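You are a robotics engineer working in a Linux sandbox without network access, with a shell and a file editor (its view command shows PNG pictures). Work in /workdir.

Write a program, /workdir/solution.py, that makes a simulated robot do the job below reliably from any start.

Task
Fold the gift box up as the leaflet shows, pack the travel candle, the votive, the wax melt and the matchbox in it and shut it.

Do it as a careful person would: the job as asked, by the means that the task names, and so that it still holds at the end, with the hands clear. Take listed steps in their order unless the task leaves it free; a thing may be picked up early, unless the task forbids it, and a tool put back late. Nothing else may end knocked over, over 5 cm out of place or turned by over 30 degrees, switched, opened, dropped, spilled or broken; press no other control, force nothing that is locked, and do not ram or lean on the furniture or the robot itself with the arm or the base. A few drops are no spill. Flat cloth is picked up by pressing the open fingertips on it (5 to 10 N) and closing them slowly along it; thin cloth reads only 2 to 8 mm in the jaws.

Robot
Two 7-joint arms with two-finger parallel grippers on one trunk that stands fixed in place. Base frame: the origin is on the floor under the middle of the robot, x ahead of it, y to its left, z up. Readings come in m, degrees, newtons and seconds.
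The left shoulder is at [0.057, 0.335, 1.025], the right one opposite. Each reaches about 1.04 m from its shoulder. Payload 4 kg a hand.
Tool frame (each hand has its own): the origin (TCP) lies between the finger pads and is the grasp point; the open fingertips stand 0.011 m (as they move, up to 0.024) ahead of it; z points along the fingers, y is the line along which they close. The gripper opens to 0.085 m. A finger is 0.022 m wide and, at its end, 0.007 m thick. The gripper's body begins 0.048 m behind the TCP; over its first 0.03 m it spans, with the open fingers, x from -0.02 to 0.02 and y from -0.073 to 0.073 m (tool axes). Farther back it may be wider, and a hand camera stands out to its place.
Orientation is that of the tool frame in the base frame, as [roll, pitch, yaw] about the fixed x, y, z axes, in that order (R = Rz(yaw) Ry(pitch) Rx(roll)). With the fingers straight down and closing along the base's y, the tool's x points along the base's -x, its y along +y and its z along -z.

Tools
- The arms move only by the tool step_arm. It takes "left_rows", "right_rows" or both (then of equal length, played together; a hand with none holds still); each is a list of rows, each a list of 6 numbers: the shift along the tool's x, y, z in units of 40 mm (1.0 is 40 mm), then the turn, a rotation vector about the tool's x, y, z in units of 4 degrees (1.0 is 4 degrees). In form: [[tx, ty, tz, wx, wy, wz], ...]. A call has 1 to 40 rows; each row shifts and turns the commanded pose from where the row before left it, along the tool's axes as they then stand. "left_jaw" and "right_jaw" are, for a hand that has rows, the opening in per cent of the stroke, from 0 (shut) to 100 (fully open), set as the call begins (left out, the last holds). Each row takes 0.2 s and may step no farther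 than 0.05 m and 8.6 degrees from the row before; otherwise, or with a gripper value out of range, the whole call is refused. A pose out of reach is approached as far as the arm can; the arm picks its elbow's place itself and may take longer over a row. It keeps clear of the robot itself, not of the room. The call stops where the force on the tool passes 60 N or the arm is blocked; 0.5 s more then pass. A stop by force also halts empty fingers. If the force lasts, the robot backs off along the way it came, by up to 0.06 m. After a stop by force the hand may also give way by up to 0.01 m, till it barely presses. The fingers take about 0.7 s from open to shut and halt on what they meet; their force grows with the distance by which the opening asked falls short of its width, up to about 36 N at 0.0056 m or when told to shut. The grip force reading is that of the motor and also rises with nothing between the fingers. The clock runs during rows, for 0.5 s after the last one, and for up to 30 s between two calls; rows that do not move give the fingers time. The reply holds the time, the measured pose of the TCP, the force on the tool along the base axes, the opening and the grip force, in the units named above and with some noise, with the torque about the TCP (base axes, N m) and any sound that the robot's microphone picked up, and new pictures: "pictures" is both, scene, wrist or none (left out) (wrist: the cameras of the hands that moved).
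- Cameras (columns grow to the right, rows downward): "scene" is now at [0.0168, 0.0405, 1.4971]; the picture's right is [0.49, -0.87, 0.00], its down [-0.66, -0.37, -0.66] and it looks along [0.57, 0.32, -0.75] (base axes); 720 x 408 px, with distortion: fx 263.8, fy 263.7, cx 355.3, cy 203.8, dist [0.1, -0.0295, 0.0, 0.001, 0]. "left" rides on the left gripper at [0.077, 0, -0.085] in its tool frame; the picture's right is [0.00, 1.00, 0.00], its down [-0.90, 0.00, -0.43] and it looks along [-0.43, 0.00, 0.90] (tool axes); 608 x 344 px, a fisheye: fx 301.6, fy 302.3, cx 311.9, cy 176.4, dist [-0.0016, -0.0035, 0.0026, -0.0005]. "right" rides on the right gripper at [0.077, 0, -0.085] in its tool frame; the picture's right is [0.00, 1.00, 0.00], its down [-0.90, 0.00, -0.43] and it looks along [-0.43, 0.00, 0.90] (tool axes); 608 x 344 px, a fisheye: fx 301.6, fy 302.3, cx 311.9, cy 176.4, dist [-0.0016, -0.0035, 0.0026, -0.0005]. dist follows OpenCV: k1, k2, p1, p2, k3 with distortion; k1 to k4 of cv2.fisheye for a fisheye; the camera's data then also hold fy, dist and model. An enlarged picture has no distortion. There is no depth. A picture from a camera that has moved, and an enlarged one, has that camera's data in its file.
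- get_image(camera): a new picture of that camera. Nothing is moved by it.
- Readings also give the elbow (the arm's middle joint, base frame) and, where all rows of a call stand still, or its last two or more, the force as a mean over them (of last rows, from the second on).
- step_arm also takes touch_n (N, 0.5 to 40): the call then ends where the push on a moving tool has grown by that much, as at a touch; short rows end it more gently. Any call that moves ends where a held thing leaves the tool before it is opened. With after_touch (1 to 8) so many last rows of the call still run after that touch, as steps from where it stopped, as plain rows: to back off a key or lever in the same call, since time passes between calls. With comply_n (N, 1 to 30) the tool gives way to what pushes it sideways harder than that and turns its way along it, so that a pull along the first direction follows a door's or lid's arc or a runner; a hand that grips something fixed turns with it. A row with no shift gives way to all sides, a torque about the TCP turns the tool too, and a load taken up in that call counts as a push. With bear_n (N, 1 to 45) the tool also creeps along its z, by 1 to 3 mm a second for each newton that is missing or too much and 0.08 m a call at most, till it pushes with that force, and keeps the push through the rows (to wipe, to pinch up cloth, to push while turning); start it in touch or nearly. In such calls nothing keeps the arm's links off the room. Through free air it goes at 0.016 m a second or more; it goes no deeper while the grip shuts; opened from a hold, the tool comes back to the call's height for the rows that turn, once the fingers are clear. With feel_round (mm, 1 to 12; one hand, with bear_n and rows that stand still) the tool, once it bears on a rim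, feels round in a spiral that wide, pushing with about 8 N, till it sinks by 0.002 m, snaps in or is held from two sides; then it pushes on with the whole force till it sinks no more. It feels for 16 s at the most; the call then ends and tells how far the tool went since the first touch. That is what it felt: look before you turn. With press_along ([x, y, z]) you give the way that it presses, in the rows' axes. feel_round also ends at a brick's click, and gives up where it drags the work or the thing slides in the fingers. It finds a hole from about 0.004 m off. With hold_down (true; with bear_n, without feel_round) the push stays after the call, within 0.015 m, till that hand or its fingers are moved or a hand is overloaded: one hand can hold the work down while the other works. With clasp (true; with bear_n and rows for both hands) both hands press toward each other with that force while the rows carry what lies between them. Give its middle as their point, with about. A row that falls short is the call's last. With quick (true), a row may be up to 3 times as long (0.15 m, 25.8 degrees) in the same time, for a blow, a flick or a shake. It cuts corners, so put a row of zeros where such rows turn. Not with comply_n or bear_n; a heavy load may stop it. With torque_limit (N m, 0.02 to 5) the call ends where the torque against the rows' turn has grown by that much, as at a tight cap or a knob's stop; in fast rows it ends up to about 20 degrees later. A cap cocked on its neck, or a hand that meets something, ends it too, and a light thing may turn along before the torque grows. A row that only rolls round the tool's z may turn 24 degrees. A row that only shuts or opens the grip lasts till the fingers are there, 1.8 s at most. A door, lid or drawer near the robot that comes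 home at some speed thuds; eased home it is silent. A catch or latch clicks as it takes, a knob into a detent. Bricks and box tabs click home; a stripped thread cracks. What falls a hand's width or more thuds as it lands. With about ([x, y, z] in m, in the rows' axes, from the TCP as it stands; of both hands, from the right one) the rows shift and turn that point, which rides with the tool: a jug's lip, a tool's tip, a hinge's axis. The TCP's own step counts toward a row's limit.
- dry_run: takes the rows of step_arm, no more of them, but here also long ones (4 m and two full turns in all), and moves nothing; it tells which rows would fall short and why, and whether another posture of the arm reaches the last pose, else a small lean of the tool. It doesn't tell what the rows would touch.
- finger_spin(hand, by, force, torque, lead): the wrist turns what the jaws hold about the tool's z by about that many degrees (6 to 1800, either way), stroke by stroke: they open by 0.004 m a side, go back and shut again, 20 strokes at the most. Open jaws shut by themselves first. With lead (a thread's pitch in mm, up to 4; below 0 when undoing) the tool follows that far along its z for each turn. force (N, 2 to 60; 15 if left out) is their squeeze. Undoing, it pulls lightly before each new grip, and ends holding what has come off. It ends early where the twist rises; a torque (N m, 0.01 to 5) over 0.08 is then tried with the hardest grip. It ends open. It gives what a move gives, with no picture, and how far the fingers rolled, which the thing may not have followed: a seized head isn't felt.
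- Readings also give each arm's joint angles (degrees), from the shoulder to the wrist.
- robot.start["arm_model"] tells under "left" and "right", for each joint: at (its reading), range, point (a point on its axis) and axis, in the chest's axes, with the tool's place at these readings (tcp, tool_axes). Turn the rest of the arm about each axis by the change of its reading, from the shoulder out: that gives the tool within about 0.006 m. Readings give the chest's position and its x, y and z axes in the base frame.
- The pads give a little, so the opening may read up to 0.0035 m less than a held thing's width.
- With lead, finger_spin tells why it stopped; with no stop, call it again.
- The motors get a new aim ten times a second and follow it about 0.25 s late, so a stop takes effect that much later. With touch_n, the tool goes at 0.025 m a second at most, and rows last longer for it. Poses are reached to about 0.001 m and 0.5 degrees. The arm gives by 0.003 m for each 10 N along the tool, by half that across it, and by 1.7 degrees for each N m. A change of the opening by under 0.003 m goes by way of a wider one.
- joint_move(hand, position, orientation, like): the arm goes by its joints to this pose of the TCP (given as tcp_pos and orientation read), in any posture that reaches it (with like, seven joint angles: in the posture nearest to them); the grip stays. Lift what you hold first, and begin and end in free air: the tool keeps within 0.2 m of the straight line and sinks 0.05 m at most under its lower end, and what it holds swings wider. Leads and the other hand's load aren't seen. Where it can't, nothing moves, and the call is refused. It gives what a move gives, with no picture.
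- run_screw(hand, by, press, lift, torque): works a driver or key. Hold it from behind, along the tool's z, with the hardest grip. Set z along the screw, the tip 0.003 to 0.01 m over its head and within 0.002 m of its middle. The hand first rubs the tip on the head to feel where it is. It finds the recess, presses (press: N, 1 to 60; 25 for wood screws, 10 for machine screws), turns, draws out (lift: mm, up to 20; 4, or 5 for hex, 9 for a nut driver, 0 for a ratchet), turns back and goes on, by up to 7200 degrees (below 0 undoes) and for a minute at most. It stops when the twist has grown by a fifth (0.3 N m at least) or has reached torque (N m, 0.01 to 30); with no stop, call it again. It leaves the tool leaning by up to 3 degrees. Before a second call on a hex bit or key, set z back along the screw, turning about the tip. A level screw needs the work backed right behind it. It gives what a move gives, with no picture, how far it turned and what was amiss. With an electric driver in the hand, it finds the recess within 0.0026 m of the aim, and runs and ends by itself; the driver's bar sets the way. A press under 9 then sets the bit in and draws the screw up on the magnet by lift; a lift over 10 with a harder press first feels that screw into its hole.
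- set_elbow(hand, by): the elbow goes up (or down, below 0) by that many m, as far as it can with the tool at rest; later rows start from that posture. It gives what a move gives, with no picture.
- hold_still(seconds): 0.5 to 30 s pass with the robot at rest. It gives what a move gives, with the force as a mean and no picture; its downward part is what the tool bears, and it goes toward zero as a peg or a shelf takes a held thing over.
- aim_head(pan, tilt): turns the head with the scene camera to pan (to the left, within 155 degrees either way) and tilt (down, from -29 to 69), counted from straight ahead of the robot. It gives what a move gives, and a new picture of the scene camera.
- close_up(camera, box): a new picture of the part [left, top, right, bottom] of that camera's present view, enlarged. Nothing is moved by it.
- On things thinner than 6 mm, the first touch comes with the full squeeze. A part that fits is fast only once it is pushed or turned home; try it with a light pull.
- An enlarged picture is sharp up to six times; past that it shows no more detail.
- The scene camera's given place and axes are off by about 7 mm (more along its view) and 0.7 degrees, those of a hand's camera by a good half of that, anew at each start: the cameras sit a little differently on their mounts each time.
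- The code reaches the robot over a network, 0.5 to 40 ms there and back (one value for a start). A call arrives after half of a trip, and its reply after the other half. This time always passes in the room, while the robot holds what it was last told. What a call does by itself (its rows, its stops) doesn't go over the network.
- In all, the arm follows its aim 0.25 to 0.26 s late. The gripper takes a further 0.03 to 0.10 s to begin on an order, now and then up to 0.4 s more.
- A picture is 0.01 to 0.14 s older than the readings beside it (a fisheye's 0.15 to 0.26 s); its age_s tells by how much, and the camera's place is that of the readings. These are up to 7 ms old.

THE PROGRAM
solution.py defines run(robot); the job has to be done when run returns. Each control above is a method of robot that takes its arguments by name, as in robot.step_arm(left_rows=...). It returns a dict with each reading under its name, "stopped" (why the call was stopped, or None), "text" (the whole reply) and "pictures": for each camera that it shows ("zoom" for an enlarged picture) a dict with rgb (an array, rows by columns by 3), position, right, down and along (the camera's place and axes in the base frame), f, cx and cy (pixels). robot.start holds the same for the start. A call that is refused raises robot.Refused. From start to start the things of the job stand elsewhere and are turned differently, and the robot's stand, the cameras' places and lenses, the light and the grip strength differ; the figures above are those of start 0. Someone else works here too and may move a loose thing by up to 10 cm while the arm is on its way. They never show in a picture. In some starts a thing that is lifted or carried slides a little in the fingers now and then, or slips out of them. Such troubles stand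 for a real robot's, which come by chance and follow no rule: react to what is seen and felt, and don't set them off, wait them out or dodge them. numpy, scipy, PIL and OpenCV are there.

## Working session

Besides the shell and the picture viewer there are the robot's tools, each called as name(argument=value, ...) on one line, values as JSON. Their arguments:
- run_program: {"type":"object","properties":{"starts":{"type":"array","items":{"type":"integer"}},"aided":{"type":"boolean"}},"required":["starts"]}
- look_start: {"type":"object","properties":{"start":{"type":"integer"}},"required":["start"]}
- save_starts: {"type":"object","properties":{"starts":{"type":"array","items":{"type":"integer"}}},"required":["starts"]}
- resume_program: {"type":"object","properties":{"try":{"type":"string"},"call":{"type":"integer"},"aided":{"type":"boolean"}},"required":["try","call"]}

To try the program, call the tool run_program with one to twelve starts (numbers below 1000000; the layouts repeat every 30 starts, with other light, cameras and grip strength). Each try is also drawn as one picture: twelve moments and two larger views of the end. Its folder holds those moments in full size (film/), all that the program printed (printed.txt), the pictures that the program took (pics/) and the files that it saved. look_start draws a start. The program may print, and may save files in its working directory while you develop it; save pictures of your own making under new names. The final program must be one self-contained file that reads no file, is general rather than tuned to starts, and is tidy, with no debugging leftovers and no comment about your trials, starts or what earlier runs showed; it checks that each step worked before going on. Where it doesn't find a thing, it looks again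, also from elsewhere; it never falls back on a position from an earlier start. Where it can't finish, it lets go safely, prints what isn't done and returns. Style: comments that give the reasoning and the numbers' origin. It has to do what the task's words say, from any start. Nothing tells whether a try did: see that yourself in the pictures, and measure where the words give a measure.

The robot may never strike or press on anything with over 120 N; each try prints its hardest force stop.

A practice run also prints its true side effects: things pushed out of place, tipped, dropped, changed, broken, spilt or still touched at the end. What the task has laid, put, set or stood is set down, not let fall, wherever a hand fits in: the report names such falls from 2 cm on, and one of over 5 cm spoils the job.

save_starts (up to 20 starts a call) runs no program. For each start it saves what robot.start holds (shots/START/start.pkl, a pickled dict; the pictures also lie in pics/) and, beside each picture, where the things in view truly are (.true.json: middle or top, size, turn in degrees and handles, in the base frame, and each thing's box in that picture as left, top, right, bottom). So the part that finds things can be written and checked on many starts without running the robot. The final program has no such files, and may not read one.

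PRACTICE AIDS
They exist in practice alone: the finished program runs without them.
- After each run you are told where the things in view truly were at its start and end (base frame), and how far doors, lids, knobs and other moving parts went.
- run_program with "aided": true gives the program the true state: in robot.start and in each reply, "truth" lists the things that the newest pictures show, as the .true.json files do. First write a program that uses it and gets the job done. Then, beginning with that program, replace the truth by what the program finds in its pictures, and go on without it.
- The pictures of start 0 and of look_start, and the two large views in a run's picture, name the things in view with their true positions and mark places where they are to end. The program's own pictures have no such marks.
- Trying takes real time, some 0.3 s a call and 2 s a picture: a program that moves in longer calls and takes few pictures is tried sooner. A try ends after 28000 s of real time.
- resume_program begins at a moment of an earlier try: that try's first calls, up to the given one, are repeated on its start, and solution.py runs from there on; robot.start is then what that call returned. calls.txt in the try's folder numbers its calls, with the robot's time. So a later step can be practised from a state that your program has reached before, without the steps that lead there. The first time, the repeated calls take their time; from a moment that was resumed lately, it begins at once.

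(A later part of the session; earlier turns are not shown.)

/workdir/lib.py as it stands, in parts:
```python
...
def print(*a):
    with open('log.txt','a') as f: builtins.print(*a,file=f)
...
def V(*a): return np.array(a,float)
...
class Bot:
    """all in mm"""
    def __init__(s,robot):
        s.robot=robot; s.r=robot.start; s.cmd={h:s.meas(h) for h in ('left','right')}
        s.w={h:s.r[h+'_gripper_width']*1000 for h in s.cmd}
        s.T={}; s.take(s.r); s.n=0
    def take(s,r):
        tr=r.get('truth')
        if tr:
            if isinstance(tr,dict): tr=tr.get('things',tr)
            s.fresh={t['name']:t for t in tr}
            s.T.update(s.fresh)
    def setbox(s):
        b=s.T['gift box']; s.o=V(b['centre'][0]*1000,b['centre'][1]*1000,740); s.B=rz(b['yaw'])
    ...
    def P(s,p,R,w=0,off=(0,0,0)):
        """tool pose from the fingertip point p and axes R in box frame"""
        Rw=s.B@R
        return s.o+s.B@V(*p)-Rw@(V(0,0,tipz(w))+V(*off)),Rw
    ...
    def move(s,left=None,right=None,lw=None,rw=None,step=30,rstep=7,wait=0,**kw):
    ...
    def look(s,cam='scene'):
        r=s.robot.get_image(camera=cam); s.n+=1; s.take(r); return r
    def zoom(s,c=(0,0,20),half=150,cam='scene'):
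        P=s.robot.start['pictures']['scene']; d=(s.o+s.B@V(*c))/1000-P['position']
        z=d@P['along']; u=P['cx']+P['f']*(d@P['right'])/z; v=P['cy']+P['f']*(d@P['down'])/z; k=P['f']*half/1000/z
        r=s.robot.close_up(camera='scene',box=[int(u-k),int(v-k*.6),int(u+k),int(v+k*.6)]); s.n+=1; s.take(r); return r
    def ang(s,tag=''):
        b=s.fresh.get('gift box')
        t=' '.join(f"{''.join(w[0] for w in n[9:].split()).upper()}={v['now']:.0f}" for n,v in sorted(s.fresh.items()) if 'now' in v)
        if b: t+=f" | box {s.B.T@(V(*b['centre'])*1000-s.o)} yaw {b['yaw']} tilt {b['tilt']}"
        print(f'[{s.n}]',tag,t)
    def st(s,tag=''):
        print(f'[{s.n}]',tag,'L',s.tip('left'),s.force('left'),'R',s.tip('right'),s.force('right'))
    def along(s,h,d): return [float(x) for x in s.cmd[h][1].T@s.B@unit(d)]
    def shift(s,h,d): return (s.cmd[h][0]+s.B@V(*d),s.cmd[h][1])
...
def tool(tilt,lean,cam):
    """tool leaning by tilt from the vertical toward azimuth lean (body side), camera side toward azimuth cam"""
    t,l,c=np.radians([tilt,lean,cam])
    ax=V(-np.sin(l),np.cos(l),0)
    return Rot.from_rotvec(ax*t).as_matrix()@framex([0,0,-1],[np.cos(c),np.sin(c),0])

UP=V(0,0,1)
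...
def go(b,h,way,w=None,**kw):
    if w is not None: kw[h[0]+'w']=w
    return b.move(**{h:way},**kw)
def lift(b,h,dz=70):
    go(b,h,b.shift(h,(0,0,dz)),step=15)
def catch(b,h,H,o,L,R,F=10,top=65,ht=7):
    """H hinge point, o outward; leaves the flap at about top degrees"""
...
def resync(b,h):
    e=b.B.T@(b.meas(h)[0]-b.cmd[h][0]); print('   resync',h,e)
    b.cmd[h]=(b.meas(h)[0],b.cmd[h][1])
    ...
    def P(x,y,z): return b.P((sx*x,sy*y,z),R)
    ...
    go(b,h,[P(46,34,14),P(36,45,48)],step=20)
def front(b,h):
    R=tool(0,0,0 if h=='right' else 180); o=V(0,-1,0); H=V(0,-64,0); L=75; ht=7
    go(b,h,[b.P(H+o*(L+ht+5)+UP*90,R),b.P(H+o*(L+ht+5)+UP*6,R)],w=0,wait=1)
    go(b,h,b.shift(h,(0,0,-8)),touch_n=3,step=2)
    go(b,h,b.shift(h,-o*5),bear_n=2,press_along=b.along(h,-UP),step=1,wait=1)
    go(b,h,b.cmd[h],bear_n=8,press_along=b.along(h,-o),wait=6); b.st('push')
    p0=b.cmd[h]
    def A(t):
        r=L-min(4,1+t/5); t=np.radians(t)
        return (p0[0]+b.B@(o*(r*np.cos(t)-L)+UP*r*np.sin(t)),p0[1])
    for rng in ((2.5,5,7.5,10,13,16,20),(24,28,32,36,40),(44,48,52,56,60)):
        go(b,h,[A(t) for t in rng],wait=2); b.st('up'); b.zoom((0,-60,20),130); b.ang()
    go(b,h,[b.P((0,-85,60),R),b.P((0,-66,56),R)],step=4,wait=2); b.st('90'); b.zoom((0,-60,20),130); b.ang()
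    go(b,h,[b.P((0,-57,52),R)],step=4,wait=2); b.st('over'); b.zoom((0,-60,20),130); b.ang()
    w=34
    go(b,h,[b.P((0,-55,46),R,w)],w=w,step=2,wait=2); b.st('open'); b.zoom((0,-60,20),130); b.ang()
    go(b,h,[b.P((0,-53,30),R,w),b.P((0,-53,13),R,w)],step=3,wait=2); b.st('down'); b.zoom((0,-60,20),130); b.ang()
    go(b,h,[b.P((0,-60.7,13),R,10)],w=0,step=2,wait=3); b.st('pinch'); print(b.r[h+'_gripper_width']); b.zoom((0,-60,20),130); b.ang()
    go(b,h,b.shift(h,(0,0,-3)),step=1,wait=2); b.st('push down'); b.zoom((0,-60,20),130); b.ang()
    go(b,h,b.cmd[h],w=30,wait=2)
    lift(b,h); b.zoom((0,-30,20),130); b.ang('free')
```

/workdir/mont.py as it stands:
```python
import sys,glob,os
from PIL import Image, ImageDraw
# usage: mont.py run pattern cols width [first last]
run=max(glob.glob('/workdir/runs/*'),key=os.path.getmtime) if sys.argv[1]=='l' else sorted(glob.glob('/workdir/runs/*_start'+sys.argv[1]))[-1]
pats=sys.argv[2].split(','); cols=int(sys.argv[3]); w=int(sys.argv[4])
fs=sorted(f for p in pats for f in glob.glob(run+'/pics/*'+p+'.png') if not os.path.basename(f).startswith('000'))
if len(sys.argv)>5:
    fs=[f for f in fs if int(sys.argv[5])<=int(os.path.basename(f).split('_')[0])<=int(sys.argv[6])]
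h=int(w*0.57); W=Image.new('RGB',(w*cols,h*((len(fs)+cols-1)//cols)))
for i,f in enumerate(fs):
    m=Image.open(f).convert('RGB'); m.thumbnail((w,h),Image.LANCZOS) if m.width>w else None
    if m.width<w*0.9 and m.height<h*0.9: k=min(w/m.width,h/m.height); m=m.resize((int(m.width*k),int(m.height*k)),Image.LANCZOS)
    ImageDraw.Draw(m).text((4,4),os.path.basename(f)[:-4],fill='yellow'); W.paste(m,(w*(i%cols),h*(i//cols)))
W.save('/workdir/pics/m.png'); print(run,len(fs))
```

View /workdir/pics/m.png

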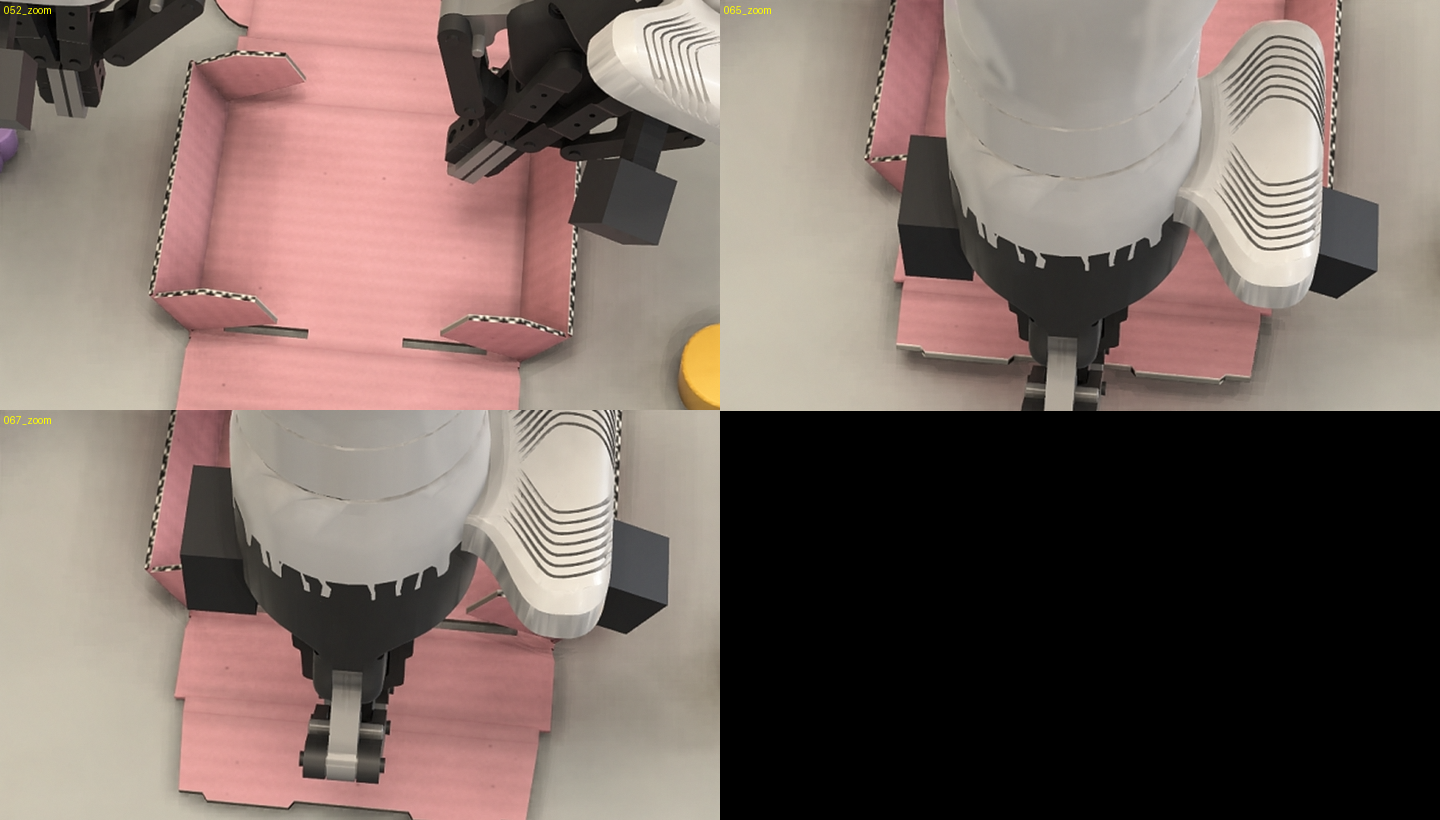

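```bash
cd /workdir && python3 - <<'E'
s=open('lib.py').read()
s=s.replace("        s.T={}; s.take(s.r); s.n=0\n","        s.T={}; s.fresh={}; s.take(s.r); s.n=0\n        s.scene=(s.r.get('pictures') or {}).get('scene')\n        if s.scene is None or 'gift box' not in s.T: s.scene=s.look()['pictures']['scene']\n")
s=s.replace("P=s.robot.start['pictures']['scene'];","P=s.scene;")
s=s[:s.index('def front(b,h):')]
s+='''
def see(b,tag,c=(0,-60,20),half=130):
    b.st(tag); b.zoom(c,half); b.ang()
def front(b,h):
    R=tool(0,0,0 if h=='right' else 180); o=V(0,-1,0)
    catch(b,h,V(0,-102.5,0),o,36.5,R,top=55); see(b,'55')
    def C(y,z,w=0): return b.P((0,y-7,z),R,w)
    go(b,h,[C(-110,26)],step=4,wait=1); see(b,'85')
    def A(t,r=49): t=np.radians(t); return C(-64-r*np.cos(t),1.5+r*np.sin(t))
    go(b,h,[A(t) for t in (40,50,60,70,80)],wait=1); see(b,'80')
    go(b,h,[A(t) for t in (90,100,110,118,124)],wait=1); see(b,'124')
    w=26
    go(b,h,[b.P((0,-54,39),R,w)],w=w,step=4,wait=2); see(b,'open')
    go(b,h,[b.P((0,-54,30),R,w)],step=3,wait=1); see(b,'30')
    go(b,h,[b.P((0,-54,19),R,w)],step=3,wait=1); see(b,'19')
    go(b,h,[b.P((0,-60.7,12),R,10)],w=0,step=3,wait=3); print(b.r[h+'_gripper_width']); see(b,'pinch')
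    go(b,h,b.shift(h,(0,0,-4)),step=1,wait=2); see(b,'push down')
    go(b,h,b.cmd[h],w=30,wait=2)
    lift(b,h); go(b,h,b.shift(h,(120,0,0))); see(b,'free')
'''
open('lib.py','w').write(s)
E
cat > e1.py <<'E'
def run(robot):
    b=Bot(robot); b.setbox()
    RH=tool(28,150,-90)
    b.move(left=b.P((-25,35,70),RH),right=b.P((100,-100,90),tool(0,0,-90)))
    go(b,'left',b.P((-25,35,12),RH))
    go(b,'left',b.shift('left',(0,0,-15)),touch_n=3,step=2); b.st('touch')
    go(b,'left',b.cmd['left'],wait=6,bear_n=28,comply_n=1,hold_down=True,press_along=b.along('left',-UP)); b.st('hold')
    front(b,'right')
E
cat lib.py e1.py > solution.py
```

```text
(no output)
```

resume_program(try="013_start1", call=40, aided=true)

```text
start 1: the program ran to its end; ended at 113 s after 31 calls; force stops 0; side effects: gift is still touched; picture: runs/014_start1/film.png
truly, at the start (base frame, m): gift box middle [0.456, -0.012, 0.741], turned -96.0 degrees; travel candle middle [0.413, 0.299, 0.753], turned 32.0 degrees; gift box inside top [0.457, -0.013, 0.743], turned -96.0 degrees; votive middle [0.376, -0.165, 0.754], turned -50.0 degrees; wax melt middle [0.503, 0.171, 0.749], turned 31.0 degrees; matchbox middle [0.425, -0.25, 0.748], turned -29.0 degrees; gift box left side middle [0.466, 0.076, 0.741], turned to 0.0 degrees (shut 90.0, open 0.0); gift box left front ear middle [0.384, 0.085, 0.741], turned to 0.0 degrees (shut 90.0, open 0.0); gift box right side middle [0.446, -0.101, 0.741], turned to 0.0 degrees (shut 90.0, open 0.0); gift box left back ear middle [0.546, 0.067, 0.741], turned to 0.0 degrees (shut 90.0, open 0.0); gift box right front ear middle [0.364, -0.091, 0.741], turned to 0.0 degrees (shut 90.0, open 0.0); gift box right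 back ear middle [0.526, -0.11, 0.741], turned to 0.0 degrees (shut 90.0, open 0.0); gift box front wall middle [0.374, -0.003, 0.741], turned to -0.0 degrees (shut 90.0, open 0.0); gift box wall top middle [0.354, -0.001, 0.741], turned to 0.0 degrees (shut 90.0, open 0.0); gift box inner wall middle [0.333, 0.001, 0.741], turned to 0.0 degrees (shut 90.0, open 0.0); gift box back wall middle [0.537, -0.021, 0.741], turned to -0.0 degrees (shut 90.0, open 0.0)
truly, at the end (base frame, m): gift box middle [0.46, -0.013, 0.741], turned -96.0 degrees; travel candle middle [0.413, 0.299, 0.753], turned 32.0 degrees; gift box inside top [0.461, -0.013, 0.743], turned -96.0 degrees; votive middle [0.376, -0.165, 0.754], turned -50.0 degrees; wax melt middle [0.503, 0.171, 0.749], turned 31.0 degrees; matchbox middle [0.425, -0.25, 0.748], turned -29.0 degrees; gift box left back ear middle [0.528, 0.041, 0.766], turned to 86.8 degrees (shut 90.0, open 0.0); gift box left side middle [0.468, 0.066, 0.757], turned to 63.6 degrees (shut 90.0, open 0.0); gift box back wall middle [0.541, -0.022, 0.741], turned to 0.3 degrees (shut 90.0, open 0.0); gift box right front ear middle [0.39, -0.069, 0.768], turned to 84.1 degrees (shut 90.0, open 0.0); gift box right back ear middle [0.514, -0.084, 0.767], turned to 87.6 degrees (shut 90.0, open 0.0); gift box left front ear middle [0.404, 0.054, 0.766], turned to 85.9 degrees (shut 90.0, open 0.0); gift box right side middle [0.451, -0.094, 0.756], turned to 55.6 degrees (shut 90.0, open 0.0); gift box lid middle [0.617, -0.03, 0.742], turned to -0.1 degrees (shut 90.0, open 0.0); gift box front wall middle [0.378, -0.004, 0.742], turned to 1.3 degrees (shut 90.0, open 0.0); gift box left lid wing middle [0.628, 0.049, 0.742], turned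 to -0.0 degrees (shut 90.0, open 0.0)
truly, parts that move: gift box left side turns from 90 (shut) to 0 (open) degrees: 0 at the start, 0 to 135.7 on the way, 63.6 at the end; gift box left front ear turns from 90 (shut) to 0 (open) degrees: 0 at the start, -2.4 to 169.3 on the way, 85.9 at the end; gift box right side turns from 90 (shut) to 0 (open) degrees: 0 at the start, 0 to 136 on the way, 55.6 at the end; gift box left back ear turns from 90 (shut) to 0 (open) degrees: 0 at the start, -2.4 to 169.6 on the way, 86.8 at the end; gift box right front ear turns from 90 (shut) to 0 (open) degrees: 0 at the start, -3 to 165.7 on the way, 84.1 at the end; gift box right back ear turns from 90 (shut) to 0 (open) degrees: 0 at the start, -3 to 166.5 on the way, 87.6 at the end; gift box front wall turns from 90 (shut) to 0 (open) degrees: -0 at the start, -0.5 to 1.3 on the way, 1.3 at the end; gift box wall top turns from 90 (shut) to 0 (open) degrees: 0 at the start, 0 to 46.4 on the way, 41.9 at the end
```

```bash
cd /workdir && ./L | cut -c1-200; python3 mont.py l zoom 3 480
```

```text
/workdir/runs/014_start1
[4] touch L [-24.4  34.7   6.5] [ 0.1 -0.4  2.5] R [ 100.  -102.4   90.9] [ 0.2 -0.4 -0.7]
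[5] hold L [-24.4  34.7   4.9] [-2.1 -3.3 22.2] R [ 100.  -102.7   91. ] [ 0.1 -0.   0.1]
[9] push L [-24.4  35.1   4.9] [-0.6 -0.9 27.2] R [  -0.5 -143.4   -0.4] [ 1.4 -6.   3.8]
[10] up L [-24.4  36.7   4.6] [-0.8  1.2 27.7] R [  -0.3 -126.6   30. ] [ 1.6 -9.3  6. ]
[10] 55 L [-24.4  36.7   4.6] [-0.8  1.2 27.7] R [  -0.3 -126.6   30. ] [ 1.6 -9.3  6. ]
[11]  BW=0 FW=-0 IW=15 LBE=87 LFE=86 LS=64 RBE=88 RFE=84 RS=56 WT=39 | box [-0.2  2.   1. ] yaw -96.0 tilt 0
[12] 85 L [-24.4  36.9   4.6] [-1.1  1.5 27. ] R [  -0.4 -121.4   31.9] [  5.8 -14.8  19.1]
[13]  BW=0 FW=-0 IW=15 LBE=87 LFE=86 LS=64 RBE=88 RFE=84 RS=56 WT=46 | box [-0.3  3.   1. ] yaw -96.0 tilt 0
[14] 80 L [-24.5  37.    4.6] [-0.7  0.2 28.3] R [ -0.3 -74.   49.1] [-0.1  1.2  0.5]
[15]  BW=0 FW=1 IW=2 LBE=87 LFE=86 LS=64 RBE=88 RFE=84 RS=56 WT=42 | box [-0.3  3.   1. ] yaw -96.0 tilt 0
[16] 124 L [-24.5  37.    4.6] [-0.8  1.3 27.2] R [ -0.9 -38.5  40.6] [ 0.1  0.7 -0.3]
[17]  BW=0 FW=1 IW=2 LBE=87 LFE=86 LS=64 RBE=88 RFE=84 RS=56 WT=42 | box [-0.3  3.   1. ] yaw -96.0 tilt 0
[18] open L [-24.5  37.    4.6] [-0.5  1.  28. ] R [ -0.9 -48.8  39.1] [ 0.1 -0.5  0.1]
[19]  BW=0 FW=1 IW=2 LBE=87 LFE=86 LS=64 RBE=88 RFE=84 RS=56 WT=42 | box [-0.3  3.   1. ] yaw -96.0 tilt 0
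[20] 30 L [-24.5  37.    4.6] [-0.5  0.2 27.6] R [ -0.1 -48.   29.5] [ 0.2  0.8 -0.1]
[21]  BW=0 FW=1 IW=2 LBE=87 LFE=86 LS=64 RBE=88 RFE=84 RS=56 WT=42 | box [-0.3  3.   1. ] yaw -96.0 tilt 0
[22] 19 L [-24.5  37.    4.6] [-0.5  1.2 28.2] R [ -0.1 -48.4  18.1] [-0.2 -0.2 -0.1]
[23]  BW=0 FW=1 IW=2 LBE=87 LFE=86 LS=64 RBE=88 RFE=84 RS=56 WT=42 | box [-0.3  3.   1. ] yaw -96.0 tilt 0
0.0
[24] pinch L [-24.5  37.    4.6] [-0.9  1.3 27.8] R [ -0.1 -55.2  12.1] [ 0.2 -0.1  0.2]
[25]  BW=0 FW=1 IW=2 LBE=87 LFE=86 LS=64 RBE=88 RFE=84 RS=56 WT=42 | box [-0.3  3.   1. ] yaw -96.0 tilt 0
[26] push down L [-24.5  37.    4.6] [-0.4  1.  27.8] R [ -0.3 -54.8   7.2] [-0.2  0.2 -0.2]
[27]  BW=0 FW=1 IW=2 LBE=87 LFE=86 LS=64 RBE=88 RFE=84 RS=56 WT=42 | box [-0.3  3.   1. ] yaw -96.0 tilt 0
[30] free L [-24.4  36.9   4.6] [-1.6  0.9 27.4] R [120.7 -55.4  76.1] [-0.1 -1.   0.4]
[31]  BW=0 FW=1 LBE=87 LFE=86 LLW=-0 LS=64 L=-0 RBE=88 RFE=84 RS=56 | box [-0.3  3.   1. ] yaw -96.0 tilt 0
/workdir/runs/014_start1 11
```

```bash
cd /workdir && python3 - <<'E'
s=open('lib.py').read()
s=s[:s.index('def front(b,h):')]
s+='''
def front(b,h):
    R=tool(0,0,0 if h=='right' else 180); o=V(0,-1,0)
    catch(b,h,V(0,-102.5,0),o,36.5,R,top=25); see(b,'25'); b.setbox()
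    def C(y,z,w=0): return b.P((0,y-7,z),R,w)
    def A(t,r): t=np.radians(t); return C(-64-r*np.cos(t)-1,r*np.sin(t))
    go(b,h,[A(*t) for t in ((18,70),(24,68),(30,67),(38,66))],wait=1); see(b,'38')
    go(b,h,[A(t,66) for t in (46,54,62)],wait=1); see(b,'62')
    go(b,h,[A(*t) for t in ((70,65),(78,63),(86,61))],wait=1); see(b,'86')
    go(b,h,[A(*t) for t in ((94,59),(102,57),(110,55))],wait=1); see(b,'110')
    go(b,h,[A(*t) for t in ((116,52),(122,49),(128,47))],wait=1); see(b,'128')
    w=26; b.cmd[h]=b.shift(h,(0,5,0))
    go(b,h,[b.P((0,-54,37),R,w)],w=w,step=4,wait=2); see(b,'open')
    go(b,h,[b.P((0,-54,30),R,w)],step=3,wait=1); see(b,'30')
    go(b,h,[b.P((0,-54,19),R,w)],step=3,wait=1); see(b,'19')
    go(b,h,[b.P((0,-60.7,12),R,10)],w=0,step=3,wait=3); print(b.r[h+'_gripper_width']); see(b,'pinch')
    go(b,h,b.shift(h,(0,0,-4)),step=1,wait=2); see(b,'push down')
    go(b,h,b.cmd[h],w=30,wait=2)
    lift(b,h); go(b,h,b.shift(h,(120,0,0))); see(b,'free')
'''
open('lib.py','w').write(s)
E
cat lib.py e1.py > solution.py
```

```text
(no output)
```

resume_program(try="013_start1", call=40, aided=true)

```text
start 1: the program ran to its end; ended at 115 s after 35 calls; force stops 0; side effects: gift is still touched; picture: runs/015_start1/film.png
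truly, at the start (base frame, m): gift box middle [0.456, -0.012, 0.741], turned -96.0 degrees; travel candle middle [0.413, 0.299, 0.753], turned 32.0 degrees; gift box inside top [0.457, -0.013, 0.743], turned -96.0 degrees; votive middle [0.376, -0.165, 0.754], turned -50.0 degrees; wax melt middle [0.503, 0.171, 0.749], turned 31.0 degrees; matchbox middle [0.425, -0.25, 0.748], turned -29.0 degrees; gift box left side middle [0.466, 0.076, 0.741], turned to 0.0 degrees (shut 90.0, open 0.0); gift box left front ear middle [0.384, 0.085, 0.741], turned to 0.0 degrees (shut 90.0, open 0.0); gift box right side middle [0.446, -0.101, 0.741], turned to 0.0 degrees (shut 90.0, open 0.0); gift box left back ear middle [0.546, 0.067, 0.741], turned to 0.0 degrees (shut 90.0, open 0.0); gift box right front ear middle [0.364, -0.091, 0.741], turned to 0.0 degrees (shut 90.0, open 0.0); gift box right back ear middle [0.526, -0.11, 0.741], turned to 0.0 degrees (shut 90.0, open 0.0); gift box front wall middle [0.374, -0.003, 0.741], turned to -0.0 degrees (shut 90.0, open 0.0); gift box wall top middle [0.354, -0.001, 0.741], turned to 0.0 degrees (shut 90.0, open 0.0); gift box inner wall middle [0.333, 0.001, 0.741], turned to 0.0 degrees (shut 90.0, open 0.0); gift box back wall middle [0.537, -0.021, 0.741], turned to -0.0 degrees (shut 90.0, open 0.0)
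truly, at the end (base frame, m): gift box middle [0.459, -0.013, 0.741], turned -96.0 degrees; travel candle middle [0.413, 0.299, 0.753], turned 32.0 degrees; gift box inside top [0.461, -0.013, 0.743], turned -96.0 degrees; votive middle [0.376, -0.165, 0.754], turned -50.0 degrees; wax melt middle [0.503, 0.171, 0.749], turned 31.0 degrees; matchbox middle [0.425, -0.25, 0.748], turned -29.0 degrees; gift box left back ear middle [0.527, 0.041, 0.766], turned to 86.8 degrees (shut 90.0, open 0.0); gift box left side middle [0.468, 0.066, 0.757], turned to 63.6 degrees (shut 90.0, open 0.0); gift box back wall middle [0.54, -0.022, 0.741], turned to 0.3 degrees (shut 90.0, open 0.0); gift box right front ear middle [0.39, -0.07, 0.768], turned to 84.1 degrees (shut 90.0, open 0.0); gift box right back ear middle [0.513, -0.084, 0.767], turned to 87.6 degrees (shut 90.0, open 0.0); gift box left front ear middle [0.404, 0.053, 0.766], turned to 85.9 degrees (shut 90.0, open 0.0); gift box right side middle [0.45, -0.094, 0.756], turned to 55.7 degrees (shut 90.0, open 0.0); gift box front wall middle [0.378, -0.004, 0.742], turned to 0.3 degrees (shut 90.0, open 0.0); gift box lid middle [0.616, -0.03, 0.742], turned to -0.1 degrees (shut 90.0, open 0.0); gift box left lid wing middle [0.627, 0.049, 0.742], turned to -0.0 degrees (shut 90.0, open 0.0)
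truly, parts that move: gift box left side turns from 90 (shut) to 0 (open) degrees: 0 at the start, 0 to 63.6 on the way, 63.6 at the end; gift box left front ear turns from 90 (shut) to 0 (open) degrees: 0 at the start, 0 to 85.9 on the way, 85.9 at the end; gift box right side turns from 90 (shut) to 0 (open) degrees: 0 at the start, 0 to 55.7 on the way, 55.7 at the end; gift box left back ear turns from 90 (shut) to 0 (open) degrees: 0 at the start, 0 to 86.8 on the way, 86.8 at the end; gift box right front ear turns from 90 (shut) to 0 (open) degrees: 0 at the start, 0 to 84.2 on the way, 84.1 at the end; gift box right back ear turns from 90 (shut) to 0 (open) degrees: 0 at the start, 0 to 87.6 on the way, 87.6 at the end; gift box front wall turns from 90 (shut) to 0 (open) degrees: -0 at the start, -0 to 4.1 on the way, 0.3 at the end; gift box wall top turns from 90 (shut) to 0 (open) degrees: 0 at the start, 0 to 13.8 on the way, 13.8 at the end
```

```bash
cd /workdir && ./L | cut -c1-200; python3 mont.py l zoom 3 480
```

```text
/workdir/runs/015_start1
[4] touch L [-24.6  33.5   6.6] [-0.2 -0.1  2.4] R [ 100.3 -102.4   90.8] [ 0.2  0.7 -0.2]
[5] hold L [-24.4  33.6   4.8] [-1.9 -3.  22.2] R [ 100.3 -102.7   91. ] [-0.1 -0.   0.1]
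[9] push L [-24.4  33.9   4.8] [-0.5 -1.1 26.9] R [  -0.5 -143.5   -0.2] [ 0.5 -6.4  3.5]
[10] up L [-24.5  34.8   4.9] [-0.3  0.1 26.7] R [   0.3 -140.2   12.6] [  1.6 -11.    1.8]
[10] 25 L [-24.5  34.8   4.9] [-0.3  0.1 26.7] R [   0.3 -140.2   12.6] [  1.6 -11.    1.8]
[11]  BW=0 FW=4 IW=6 LBE=87 LFE=86 LS=64 RBE=88 RFE=84 RS=56 WT=6 | box [-0.2  2.   1. ] yaw -96.0 tilt 0
[12] 38 L [-24.3  33.1   4.9] [-0.8  0.3 26.1] R [   0.7 -118.4   38.6] [0.6 1.  0. ]
[13]  BW=0 FW=0 IW=-1 LBE=87 LFE=86 LS=64 RBE=88 RFE=84 RS=56 WT=14 | box [0. 0. 1.] yaw -96.0 tilt 0
[14] 62 L [-24.3  33.1   4.9] [-0.4 -0.3 26.8] R [ -0.6 -97.3  56.4] [0.1 0.5 0. ]
[15]  BW=0 FW=0 IW=-1 LBE=87 LFE=86 LS=64 RBE=88 RFE=84 RS=56 WT=14 | box [0. 0. 1.] yaw -96.0 tilt 0
[16] 86 L [-24.3  33.1   4.9] [-0.8  1.7 27.7] R [  0.6 -69.8  58.9] [ 0.3 -0.1  0.4]
[17]  BW=0 FW=0 IW=-1 LBE=87 LFE=86 LS=64 RBE=88 RFE=84 RS=56 WT=14 | box [0. 0. 1.] yaw -96.0 tilt 0
[18] 110 L [-24.3  33.1   4.9] [ 0.3  0.2 26.5] R [  0.2 -47.1  50.6] [ 0.  -0.1 -0.1]
[19]  BW=0 FW=0 IW=-1 LBE=87 LFE=86 LS=64 RBE=88 RFE=84 RS=56 WT=14 | box [0. 0. 1.] yaw -96.0 tilt 0
[20] 128 L [-24.3  33.1   4.9] [-0.3  0.6 25.1] R [  1.2 -37.   35.5] [-0.4 -0.1  0. ]
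[21]  BW=0 FW=0 IW=-1 LBE=87 LFE=86 LS=64 RBE=88 RFE=84 RS=56 WT=14 | box [0. 0. 1.] yaw -96.0 tilt 0
[22] open L [-24.3  33.1   4.9] [-0.1  0.9 26.4] R [  0.7 -52.4  36. ] [-0.2 -0.1  0. ]
[23]  BW=0 FW=0 IW=-1 LBE=87 LFE=86 LS=64 RBE=88 RFE=84 RS=56 WT=14 | box [0. 0. 1.] yaw -96.0 tilt 0
[24] 30 L [-24.3  33.1   4.9] [-0.2  0.2 26.9] R [  0.5 -53.5  29.6] [ 0.3  0.8 -0.2]
[25]  BW=0 FW=0 IW=-1 LBE=87 LFE=86 LS=64 RBE=88 RFE=84 RS=56 WT=14 | box [0. 0. 1.] yaw -96.0 tilt 0
[26] 19 L [-24.3  33.1   4.9] [-0.7  0.9 26.1] R [  0.7 -53.4  17.4] [-0.5 -0.5 -0.3]
[27]  BW=0 FW=0 IW=-1 LBE=87 LFE=86 LS=64 RBE=88 RFE=84 RS=56 WT=14 | box [0. 0. 1.] yaw -96.0 tilt 0
0.0
[28] pinch L [-24.3  33.1   4.9] [-0.2  1.  26.3] R [  0.1 -59.8  11.1] [-0.2  0.  -0.1]
[29]  BW=0 FW=0 IW=-1 LBE=87 LFE=86 LS=64 RBE=88 RFE=84 RS=56 WT=14 | box [0. 0. 1.] yaw -96.0 tilt 0
[30] push down L [-24.3  33.1   4.9] [ 0.   0.7 26.4] R [  1.  -60.9   7. ] [ 0.1 -0.3  0.2]
[31]  BW=0 FW=0 IW=-1 LBE=87 LFE=86 LS=64 RBE=88 RFE=84 RS=56 WT=14 | box [0. 0. 1.] yaw -96.0 tilt 0
[34] free L [-24.3  33.    4.9] [-0.2  0.3 27.3] R [120.6 -60.2  78.1] [-0.4 -0.1  0.3]
[35]  BW=0 FW=0 LBE=87 LFE=86 LLW=-0 LS=64 L=-0 RBE=88 RFE=84 RS=56 | box [0. 0. 1.] yaw -96.0 tilt 0
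/workdir/runs/015_start1 13
```

```bash
cd /workdir && python3 - <<'E'
s=open('lib.py').read()
s=s[:s.index('def front(b,h):')]
s+='''
def front(b,h):
    R=tool(0,0,0 if h=='right' else 180); o=V(0,-1,0)
    def T(y,z,w=0): return b.P((0,y,z),R,w)
    catch(b,h,V(0,-102.5,0),o,36.5,R,top=55)
    go(b,h,[T(-114,30),T(-100,28),T(-84,19)],step=5,wait=1); see(b,'over')
    go(b,h,[T(-105,26),T(-142,30),T(-142,14)],step=12); resync(b,h); see(b,'back'); b.setbox()
    go(b,h,[T(-123,14),T(-116,19),T(-109,25)],step=6,wait=1); see(b,'15')
    go(b,h,[T(-103,31),T(-97,35.5),T(-84,41)],step=6,wait=1); see(b,'55')
    go(b,h,[T(-68,43),T(-56,41)],step=6,wait=1); see(b,'90')
    w=26
    go(b,h,[T(-54,38,w)],w=w,step=4,wait=2); see(b,'open')
    go(b,h,[T(-54,30,w)],step=3,wait=1); see(b,'30')
    go(b,h,[T(-54,19,w)],step=3,wait=1); see(b,'19')
    go(b,h,[T(-60.7,12,10)],w=0,step=3,wait=3); print(b.r[h+'_gripper_width']); see(b,'pinch')
    go(b,h,b.shift(h,(0,0,-4)),step=1,wait=2); see(b,'push down')
    go(b,h,b.cmd[h],w=30,wait=2)
    lift(b,h); go(b,h,b.shift(h,(120,0,0))); see(b,'free')
'''
open('lib.py','w').write(s)
E
cat lib.py e1.py > solution.py
```

```text
(no output)
```

resume_program(try="013_start1", call=40, aided=true)

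```text
start 1: the program ran to its end; ended at 119 s after 34 calls; force stops 0; side effects: gift is still touched; picture: runs/016_start1/film.png
truly, at the start (base frame, m): gift box middle [0.456, -0.012, 0.741], turned -96.0 degrees; travel candle middle [0.413, 0.299, 0.753], turned 32.0 degrees; gift box inside top [0.457, -0.013, 0.743], turned -96.0 degrees; votive middle [0.376, -0.165, 0.754], turned -50.0 degrees; wax melt middle [0.503, 0.171, 0.749], turned 31.0 degrees; matchbox middle [0.425, -0.25, 0.748], turned -29.0 degrees; gift box left side middle [0.466, 0.076, 0.741], turned to 0.0 degrees (shut 90.0, open 0.0); gift box left front ear middle [0.384, 0.085, 0.741], turned to 0.0 degrees (shut 90.0, open 0.0); gift box right side middle [0.446, -0.101, 0.741], turned to 0.0 degrees (shut 90.0, open 0.0); gift box left back ear middle [0.546, 0.067, 0.741], turned to 0.0 degrees (shut 90.0, open 0.0); gift box right front ear middle [0.364, -0.091, 0.741], turned to 0.0 degrees (shut 90.0, open 0.0); gift box right back ear middle [0.526, -0.11, 0.741], turned to 0.0 degrees (shut 90.0, open 0.0); gift box front wall middle [0.374, -0.003, 0.741], turned to -0.0 degrees (shut 90.0, open 0.0); gift box wall top middle [0.354, -0.001, 0.741], turned to 0.0 degrees (shut 90.0, open 0.0); gift box inner wall middle [0.333, 0.001, 0.741], turned to 0.0 degrees (shut 90.0, open 0.0); gift box back wall middle [0.537, -0.021, 0.741], turned to -0.0 degrees (shut 90.0, open 0.0)
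truly, at the end (base frame, m): gift box middle [0.459, -0.013, 0.741], turned -96.0 degrees; travel candle middle [0.413, 0.299, 0.753], turned 32.0 degrees; gift box inside top [0.461, -0.013, 0.743], turned -96.0 degrees; votive middle [0.376, -0.165, 0.754], turned -50.0 degrees; wax melt middle [0.503, 0.171, 0.749], turned 31.0 degrees; matchbox middle [0.425, -0.25, 0.748], turned -29.0 degrees; gift box left back ear middle [0.528, 0.041, 0.766], turned to 86.8 degrees (shut 90.0, open 0.0); gift box left side middle [0.468, 0.066, 0.757], turned to 63.6 degrees (shut 90.0, open 0.0); gift box back wall middle [0.541, -0.022, 0.741], turned to 0.3 degrees (shut 90.0, open 0.0); gift box right front ear middle [0.39, -0.07, 0.768], turned to 84.2 degrees (shut 90.0, open 0.0); gift box right back ear middle [0.514, -0.084, 0.767], turned to 87.6 degrees (shut 90.0, open 0.0); gift box left front ear middle [0.404, 0.053, 0.766], turned to 85.9 degrees (shut 90.0, open 0.0); gift box right side middle [0.451, -0.094, 0.756], turned to 55.9 degrees (shut 90.0, open 0.0); gift box front wall middle [0.378, -0.004, 0.742], turned to 0.4 degrees (shut 90.0, open 0.0); gift box lid middle [0.617, -0.03, 0.742], turned to -0.1 degrees (shut 90.0, open 0.0); gift box left lid wing middle [0.628, 0.049, 0.742], turned to -0.0 degrees (shut 90.0, open 0.0)
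truly, parts that move: gift box left side turns from 90 (shut) to 0 (open) degrees: 0 at the start, 0 to 63.6 on the way, 63.6 at the end; gift box left front ear turns from 90 (shut) to 0 (open) degrees: 0 at the start, 0 to 88.8 on the way, 85.9 at the end; gift box right side turns from 90 (shut) to 0 (open) degrees: 0 at the start, 0 to 55.9 on the way, 55.9 at the end; gift box left back ear turns from 90 (shut) to 0 (open) degrees: 0 at the start, 0 to 86.8 on the way, 86.8 at the end; gift box right front ear turns from 90 (shut) to 0 (open) degrees: 0 at the start, 0 to 88.6 on the way, 84.2 at the end; gift box right back ear turns from 90 (shut) to 0 (open) degrees: 0 at the start, 0 to 87.6 on the way, 87.6 at the end; gift box front wall turns from 90 (shut) to 0 (open) degrees: -0 at the start, -0.1 to 5.1 on the way, 0.4 at the end; gift box wall top turns from 90 (shut) to 0 (open) degrees: 0 at the start, 0 to 135.1 on the way, 68.1 at the end
```

```bash
cd /workdir && ./L | cut -c1-200; python3 mont.py l zoom 3 480
```

```text
/workdir/runs/016_start1
[4] touch L [-24.6  33.5   6.6] [-0.2 -0.1  2.4] R [ 100.3 -102.4   90.8] [ 0.2  0.7 -0.2]
[5] hold L [-24.4  33.6   4.9] [-1.9 -3.1 22.2] R [ 100.3 -102.7   91. ] [-0.1 -0.   0.1]
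[9] push L [-24.4  34.    4.8] [-0.5 -1.3 26.9] R [  -0.3 -143.3   -0.4] [ 0.7 -5.7  3.2]
[10] up L [-24.3  35.6   4.6] [-1.   1.4 27.7] R [   0.3 -126.    30.8] [ 1.3 -8.2  4.7]
[11] over L [-24.3  35.6   4.6] [-0.4  0.9 28.5] R [ -0.2 -78.7  18.8] [-1.1 -2.4  2. ]
[12]  BW=0 FW=1 IW=11 LBE=87 LFE=89 LS=64 RBE=88 RFE=89 RS=56 WT=135 | box [-0.3  3.   1. ] yaw -96.0 tilt 0
   resync right [-0.9  5.8 -0.8]
[13] back L [-24.3  35.6   4.6] [-1.   0.6 28.8] R [  -0.9 -136.3   13.2] [-1.3  0.8  0.5]
[14]  BW=0 FW=1 IW=4 LBE=87 LFE=86 LS=64 RBE=88 RFE=84 RS=56 WT=68 | box [-0.3  3.   1. ] yaw -96.0 tilt 0
[15] 15 L [-24.   32.6   4.6] [-0.6  1.7 27.7] R [   1.  -109.9   24.6] [ 0.4 -1.  -0.4]
[16]  BW=0 FW=5 IW=4 LBE=87 LFE=86 LS=64 RBE=88 RFE=84 RS=56 WT=88 | box [0. 0. 1.] yaw -96.0 tilt 0
[17] 55 L [-24.   32.6   4.6] [-0.5  0.5 28. ] R [  0.3 -84.9  42.2] [-0.   0.1  0.1]
[18]  BW=0 FW=0 IW=3 LBE=87 LFE=86 LS=64 RBE=88 RFE=84 RS=56 WT=68 | box [0. 0. 1.] yaw -96.0 tilt 0
[19] 90 L [-24.   32.6   4.6] [-0.5  1.2 28.4] R [  1.8 -56.3  41. ] [-0.9  0.5  0.9]
[20]  BW=0 FW=0 IW=3 LBE=87 LFE=86 LS=64 RBE=88 RFE=84 RS=56 WT=68 | box [0. 0. 1.] yaw -96.0 tilt 0
[21] open L [-24.   32.6   4.6] [-0.6  1.  28. ] R [  1.6 -54.5  37.8] [ 0.1  0.  -0.2]
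[22]  BW=0 FW=0 IW=3 LBE=87 LFE=86 LS=64 RBE=88 RFE=84 RS=56 WT=68 | box [0. 0. 1.] yaw -96.0 tilt 0
[23] 30 L [-24.   32.6   4.6] [-1.5  1.8 27.6] R [  1.2 -54.7  30.1] [-0.4  0.4  0.5]
[24]  BW=0 FW=0 IW=3 LBE=87 LFE=86 LS=64 RBE=88 RFE=84 RS=56 WT=68 | box [0. 0. 1.] yaw -96.0 tilt 0
[25] 19 L [-24.   32.6   4.6] [-0.3  1.6 28.5] R [  1.1 -54.3  18.2] [ 0.1  0.2 -0.1]
[26]  BW=0 FW=0 IW=3 LBE=87 LFE=86 LS=64 RBE=88 RFE=84 RS=56 WT=68 | box [ 0.1 -1.   1. ] yaw -96.0 tilt 0
0.0
[27] pinch L [-24.   32.6   4.6] [-0.8  1.  28. ] R [  1.6 -60.9  12.2] [-0.1  0.2  0.2]
[28]  BW=0 FW=0 IW=3 LBE=87 LFE=86 LS=64 RBE=88 RFE=84 RS=56 WT=68 | box [ 0.1 -1.   1. ] yaw -96.0 tilt 0
[29] push down L [-24.   32.6   4.6] [-0.4  0.9 28.1] R [  1.5 -61.8   7.5] [-0.1 -0.2  0. ]
[30]  BW=0 FW=0 IW=3 LBE=87 LFE=86 LS=64 RBE=88 RFE=84 RS=56 WT=68 | box [ 0.1 -1.   1. ] yaw -96.0 tilt 0
[33] free L [-24.   32.5   4.6] [-0.9  0.8 28.8] R [120.6 -61.2  79.1] [ 0.3 -0.3  0. ]
[34]  BW=0 FW=0 LBE=87 LFE=86 LLW=-0 LS=64 L=-0 RBE=88 RFE=84 RS=56 | box [ 0.1 -1.   1. ] yaw -96.0 tilt 0
/workdir/runs/016_start1 12
```

```bash
cd /workdir && python3 - <<'E'
s=open('lib.py').read()
a=s.index("    go(b,h,[T(-114,30)"); e=s.index("    w=26\n")
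s=s[:a]+'''    go(b,h,[T(-150,24),T(-160,12),T(-160,3)],step=12); resync(b,h); see(b,'back'); b.setbox()
    def A(t,r): t=np.radians(t); return T(-64-r*np.cos(t)-12,r*np.sin(t)-14)
    go(b,h,[A(*t) for t in ((13,73),(17,71),(22,69),(28,68),(35,67))],wait=1); see(b,'35')
    go(b,h,[A(*t) for t in ((44,66),(53,66),(62,66),(72,66))],wait=1); see(b,'72')
    go(b,h,[T(-84,53),T(-70,55),T(-56,53)],step=8,wait=1); see(b,'90')
    go(b,h,[T(-48,47),T(-45,39)],step=6,wait=1); see(b,'flat')
'''+s[e:]
open('lib.py','w').write(s)
E
cat lib.py e1.py > solution.py
```

```text
(no output)
```

resume_program(try="013_start1", call=40, aided=true)

```text
start 1: the program ran to its end; ended at 118 s after 34 calls; force stops 0; side effects: gift is still touched; picture: runs/017_start1/film.png
truly, at the start (base frame, m): gift box middle [0.456, -0.012, 0.741], turned -96.0 degrees; travel candle middle [0.413, 0.299, 0.753], turned 32.0 degrees; gift box inside top [0.457, -0.013, 0.743], turned -96.0 degrees; votive middle [0.376, -0.165, 0.754], turned -50.0 degrees; wax melt middle [0.503, 0.171, 0.749], turned 31.0 degrees; matchbox middle [0.425, -0.25, 0.748], turned -29.0 degrees; gift box left side middle [0.466, 0.076, 0.741], turned to 0.0 degrees (shut 90.0, open 0.0); gift box left front ear middle [0.384, 0.085, 0.741], turned to 0.0 degrees (shut 90.0, open 0.0); gift box right side middle [0.446, -0.101, 0.741], turned to 0.0 degrees (shut 90.0, open 0.0); gift box left back ear middle [0.546, 0.067, 0.741], turned to 0.0 degrees (shut 90.0, open 0.0); gift box right front ear middle [0.364, -0.091, 0.741], turned to 0.0 degrees (shut 90.0, open 0.0); gift box right back ear middle [0.526, -0.11, 0.741], turned to 0.0 degrees (shut 90.0, open 0.0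); gift box front wall middle [0.374, -0.003, 0.741], turned to -0.0 degrees (shut 90.0, open 0.0); gift box wall top middle [0.354, -0.001, 0.741], turned to 0.0 degrees (shut 90.0, open 0.0); gift box inner wall middle [0.333, 0.001, 0.741], turned to 0.0 degrees (shut 90.0, open 0.0); gift box back wall middle [0.537, -0.021, 0.741], turned to -0.0 degrees (shut 90.0, open 0.0)
truly, at the end (base frame, m): gift box middle [0.459, -0.013, 0.741], turned -96.0 degrees; travel candle middle [0.413, 0.299, 0.753], turned 32.0 degrees; gift box inside top [0.461, -0.013, 0.743], turned -96.0 degrees; votive middle [0.376, -0.165, 0.754], turned -50.0 degrees; wax melt middle [0.503, 0.171, 0.749], turned 31.0 degrees; matchbox middle [0.425, -0.25, 0.748], turned -29.0 degrees; gift box left back ear middle [0.527, 0.039, 0.765], turned to 86.8 degrees (shut 90.0, open 0.0); gift box left side middle [0.468, 0.064, 0.758], turned to 69.4 degrees (shut 90.0, open 0.0); gift box back wall middle [0.541, -0.022, 0.741], turned to 0.4 degrees (shut 90.0, open 0.0); gift box right back ear middle [0.514, -0.078, 0.765], turned to 87.6 degrees (shut 90.0, open 0.0); gift box right front ear middle [0.391, -0.063, 0.765], turned to 84.2 degrees (shut 90.0, open 0.0); gift box left front ear middle [0.404, 0.051, 0.765], turned to 86.0 degrees (shut 90.0, open 0.0); gift box right side middle [0.451, -0.09, 0.758], turned to 69.7 degrees (shut 90.0, open 0.0); gift box front wall middle [0.386, -0.005, 0.756], turned to 56.9 degrees (shut 90.0, open 0.0); gift box inner wall middle [0.381, -0.004, 0.794], turned to 12.1 degrees (shut 90.0, open 0.0); gift box wall top middle [0.377, -0.004, 0.774], turned to 35.5 degrees (shut 90.0, open 0.0)
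truly, parts that move: gift box left side turns from 90 (shut) to 0 (open) degrees: 0 at the start, 0 to 76.4 on the way, 69.4 at the end; gift box left front ear turns from 90 (shut) to 0 (open) degrees: 0 at the start, 0 to 142.6 on the way, 86 at the end; gift box right side turns from 90 (shut) to 0 (open) degrees: 0 at the start, 0 to 73.4 on the way, 69.7 at the end; gift box left back ear turns from 90 (shut) to 0 (open) degrees: 0 at the start, 0 to 86.8 on the way, 86.8 at the end; gift box right front ear turns from 90 (shut) to 0 (open) degrees: 0 at the start, 0 to 146.4 on the way, 84.2 at the end; gift box right back ear turns from 90 (shut) to 0 (open) degrees: 0 at the start, 0 to 87.6 on the way, 87.6 at the end; gift box front wall turns from 90 (shut) to 0 (open) degrees: -0 at the start, -0.1 to 99.6 on the way, 56.9 at the end; gift box wall top turns from 90 (shut) to 0 (open) degrees: 0 at the start, 0 to 67.1 on the way, 35.5 at the end
```

```bash
cd /workdir && ./L | cut -c1-200; python3 mont.py l zoom 3 480
```

```text
/workdir/runs/017_start1
[4] touch L [-25.   33.3   6.5] [0.3 0.3 1.7] R [ 100.  -102.4   90.7] [-0.7 -0.5 -0.2]
[5] hold L [-24.8  33.5   4.9] [-1.9 -3.1 22.1] R [ 100.  -102.8   90.8] [ 0.1  0.1 -0. ]
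[9] push L [-24.8  33.8   4.9] [-0.3 -0.8 27.3] R [  -0.5 -143.5   -0.4] [ 0.4 -5.8  3.2]
[10] up L [-24.8  35.4   4.6] [-0.9  1.1 27.7] R [   0.2 -126.1   30.4] [ 2.1 -7.9  5.8]
   resync right [ 0.5  4.9 -2.2]
[11] back L [-24.8  35.4   4.6] [-0.4  1.6 28.1] R [   0.6 -155.1    0.8] [ 0.2 -0.6  0.6]
[12]  BW=0 FW=1 IW=1 LBE=87 LFE=86 LS=64 RBE=88 RFE=84 RS=56 WT=15 | box [-0.3  3.   1. ] yaw -96.0 tilt 0
[13] 35 L [-24.5  32.6   4.6] [-1.1  0.2 28.5] R [   0.1 -133.1   26.4] [ 2.9 -4.1  3.2]
[14]  BW=0 FW=2 IW=13 LBE=87 LFE=86 LS=64 RBE=88 RFE=84 RS=56 WT=46 | box [0. 0. 1.] yaw -96.0 tilt 0
[15] 72 L [-24.5  32.6   4.6] [-0.7  1.3 27.5] R [ -0.6 -96.8  50. ] [ 1.8 -2.3  0.5]
[16]  BW=0 FW=32 IW=12 LBE=87 LFE=86 LS=64 RBE=88 RFE=84 RS=56 WT=63 | box [0. 0. 1.] yaw -96.0 tilt 0
[17] 90 L [-24.5  32.6   4.6] [-0.3  0.7 28.2] R [ -0.6 -55.   55.9] [ 1.4 -1.4  2.7]
[18]  BW=0 FW=73 IW=10 LBE=87 LFE=87 LS=64 RBE=88 RFE=93 RS=57 WT=61 | box [0. 0. 1.] yaw -96.0 tilt 0
[19] flat L [-24.5  32.6   4.6] [-0.3  1.3 28.6] R [ -1.  -40.   46.4] [ 0.1  3.3 11.5]
[20]  BW=0 FW=90 IW=14 LBE=87 LFE=118 LS=68 RBE=88 RFE=121 RS=62 WT=61 | box [0. 0. 1.] yaw -96.0 tilt 0
[21] open L [-24.5  32.6   4.6] [-0.4  1.1 28.3] R [ -1.2 -49.   43. ] [0.1 2.7 7.2]
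[22]  BW=0 FW=98 IW=11 LBE=87 LFE=134 LS=73 RBE=88 RFE=138 RS=68 WT=61 | box [0. 0. 1.] yaw -96.0 tilt 0
[23] 30 L [-24.5  32.5   4.5] [-0.4  1.2 28.8] R [ -1.4 -48.1  41.1] [ 3.8  2.1 17.2]
[24]  BW=0 FW=99 IW=15 LBE=87 LFE=137 LS=74 RBE=88 RFE=141 RS=70 WT=59 | box [0. 0. 1.] yaw -96.0 tilt 0
[25] 19 L [-24.6  32.4   4.6] [-0.2  0.8 29.5] R [ -1.2 -42.7  38.1] [ 5.5  7.9 32. ]
[26]  BW=0 FW=100 IW=26 LBE=87 LFE=138 LS=75 RBE=88 RFE=143 RS=71 WT=53 | box [0. 0. 1.] yaw -96.0 tilt 0
0.0001
[27] pinch L [-24.6  32.4   4.5] [ 0.2  1.  28.2] R [ -3.1 -45.9  39.1] [ 4.9 11.  47.3]
[28]  BW=0 FW=98 IW=13 LBE=87 LFE=140 LS=76 RBE=88 RFE=144 RS=72 WT=64 | box [ 0.1 -1.   1. ] yaw -96.0 tilt 0
[29] push down L [-24.7  32.3   4.5] [ 0.1  0.8 28.3] R [ -3.1 -45.9  38.7] [ 5.9 10.3 54.4]
[30]  BW=0 FW=98 IW=9 LBE=87 LFE=143 LS=76 RBE=88 RFE=146 RS=73 WT=67 | box [ 0.1 -1.   1. ] yaw -96.0 tilt 0
[33] free L [-24.7  32.2   4.6] [-1.2  0.5 28.8] R [119.4 -60.1  81.2] [-0.1 -0.2 -0.6]
[34]  BW=0 FW=57 IW=12 LBE=87 LFE=86 LS=69 RBE=88 RFE=84 RS=70 WT=36 | box [ 0.1 -1.   1. ] yaw -96.0 tilt 0
/workdir/runs/017_start1 12
```

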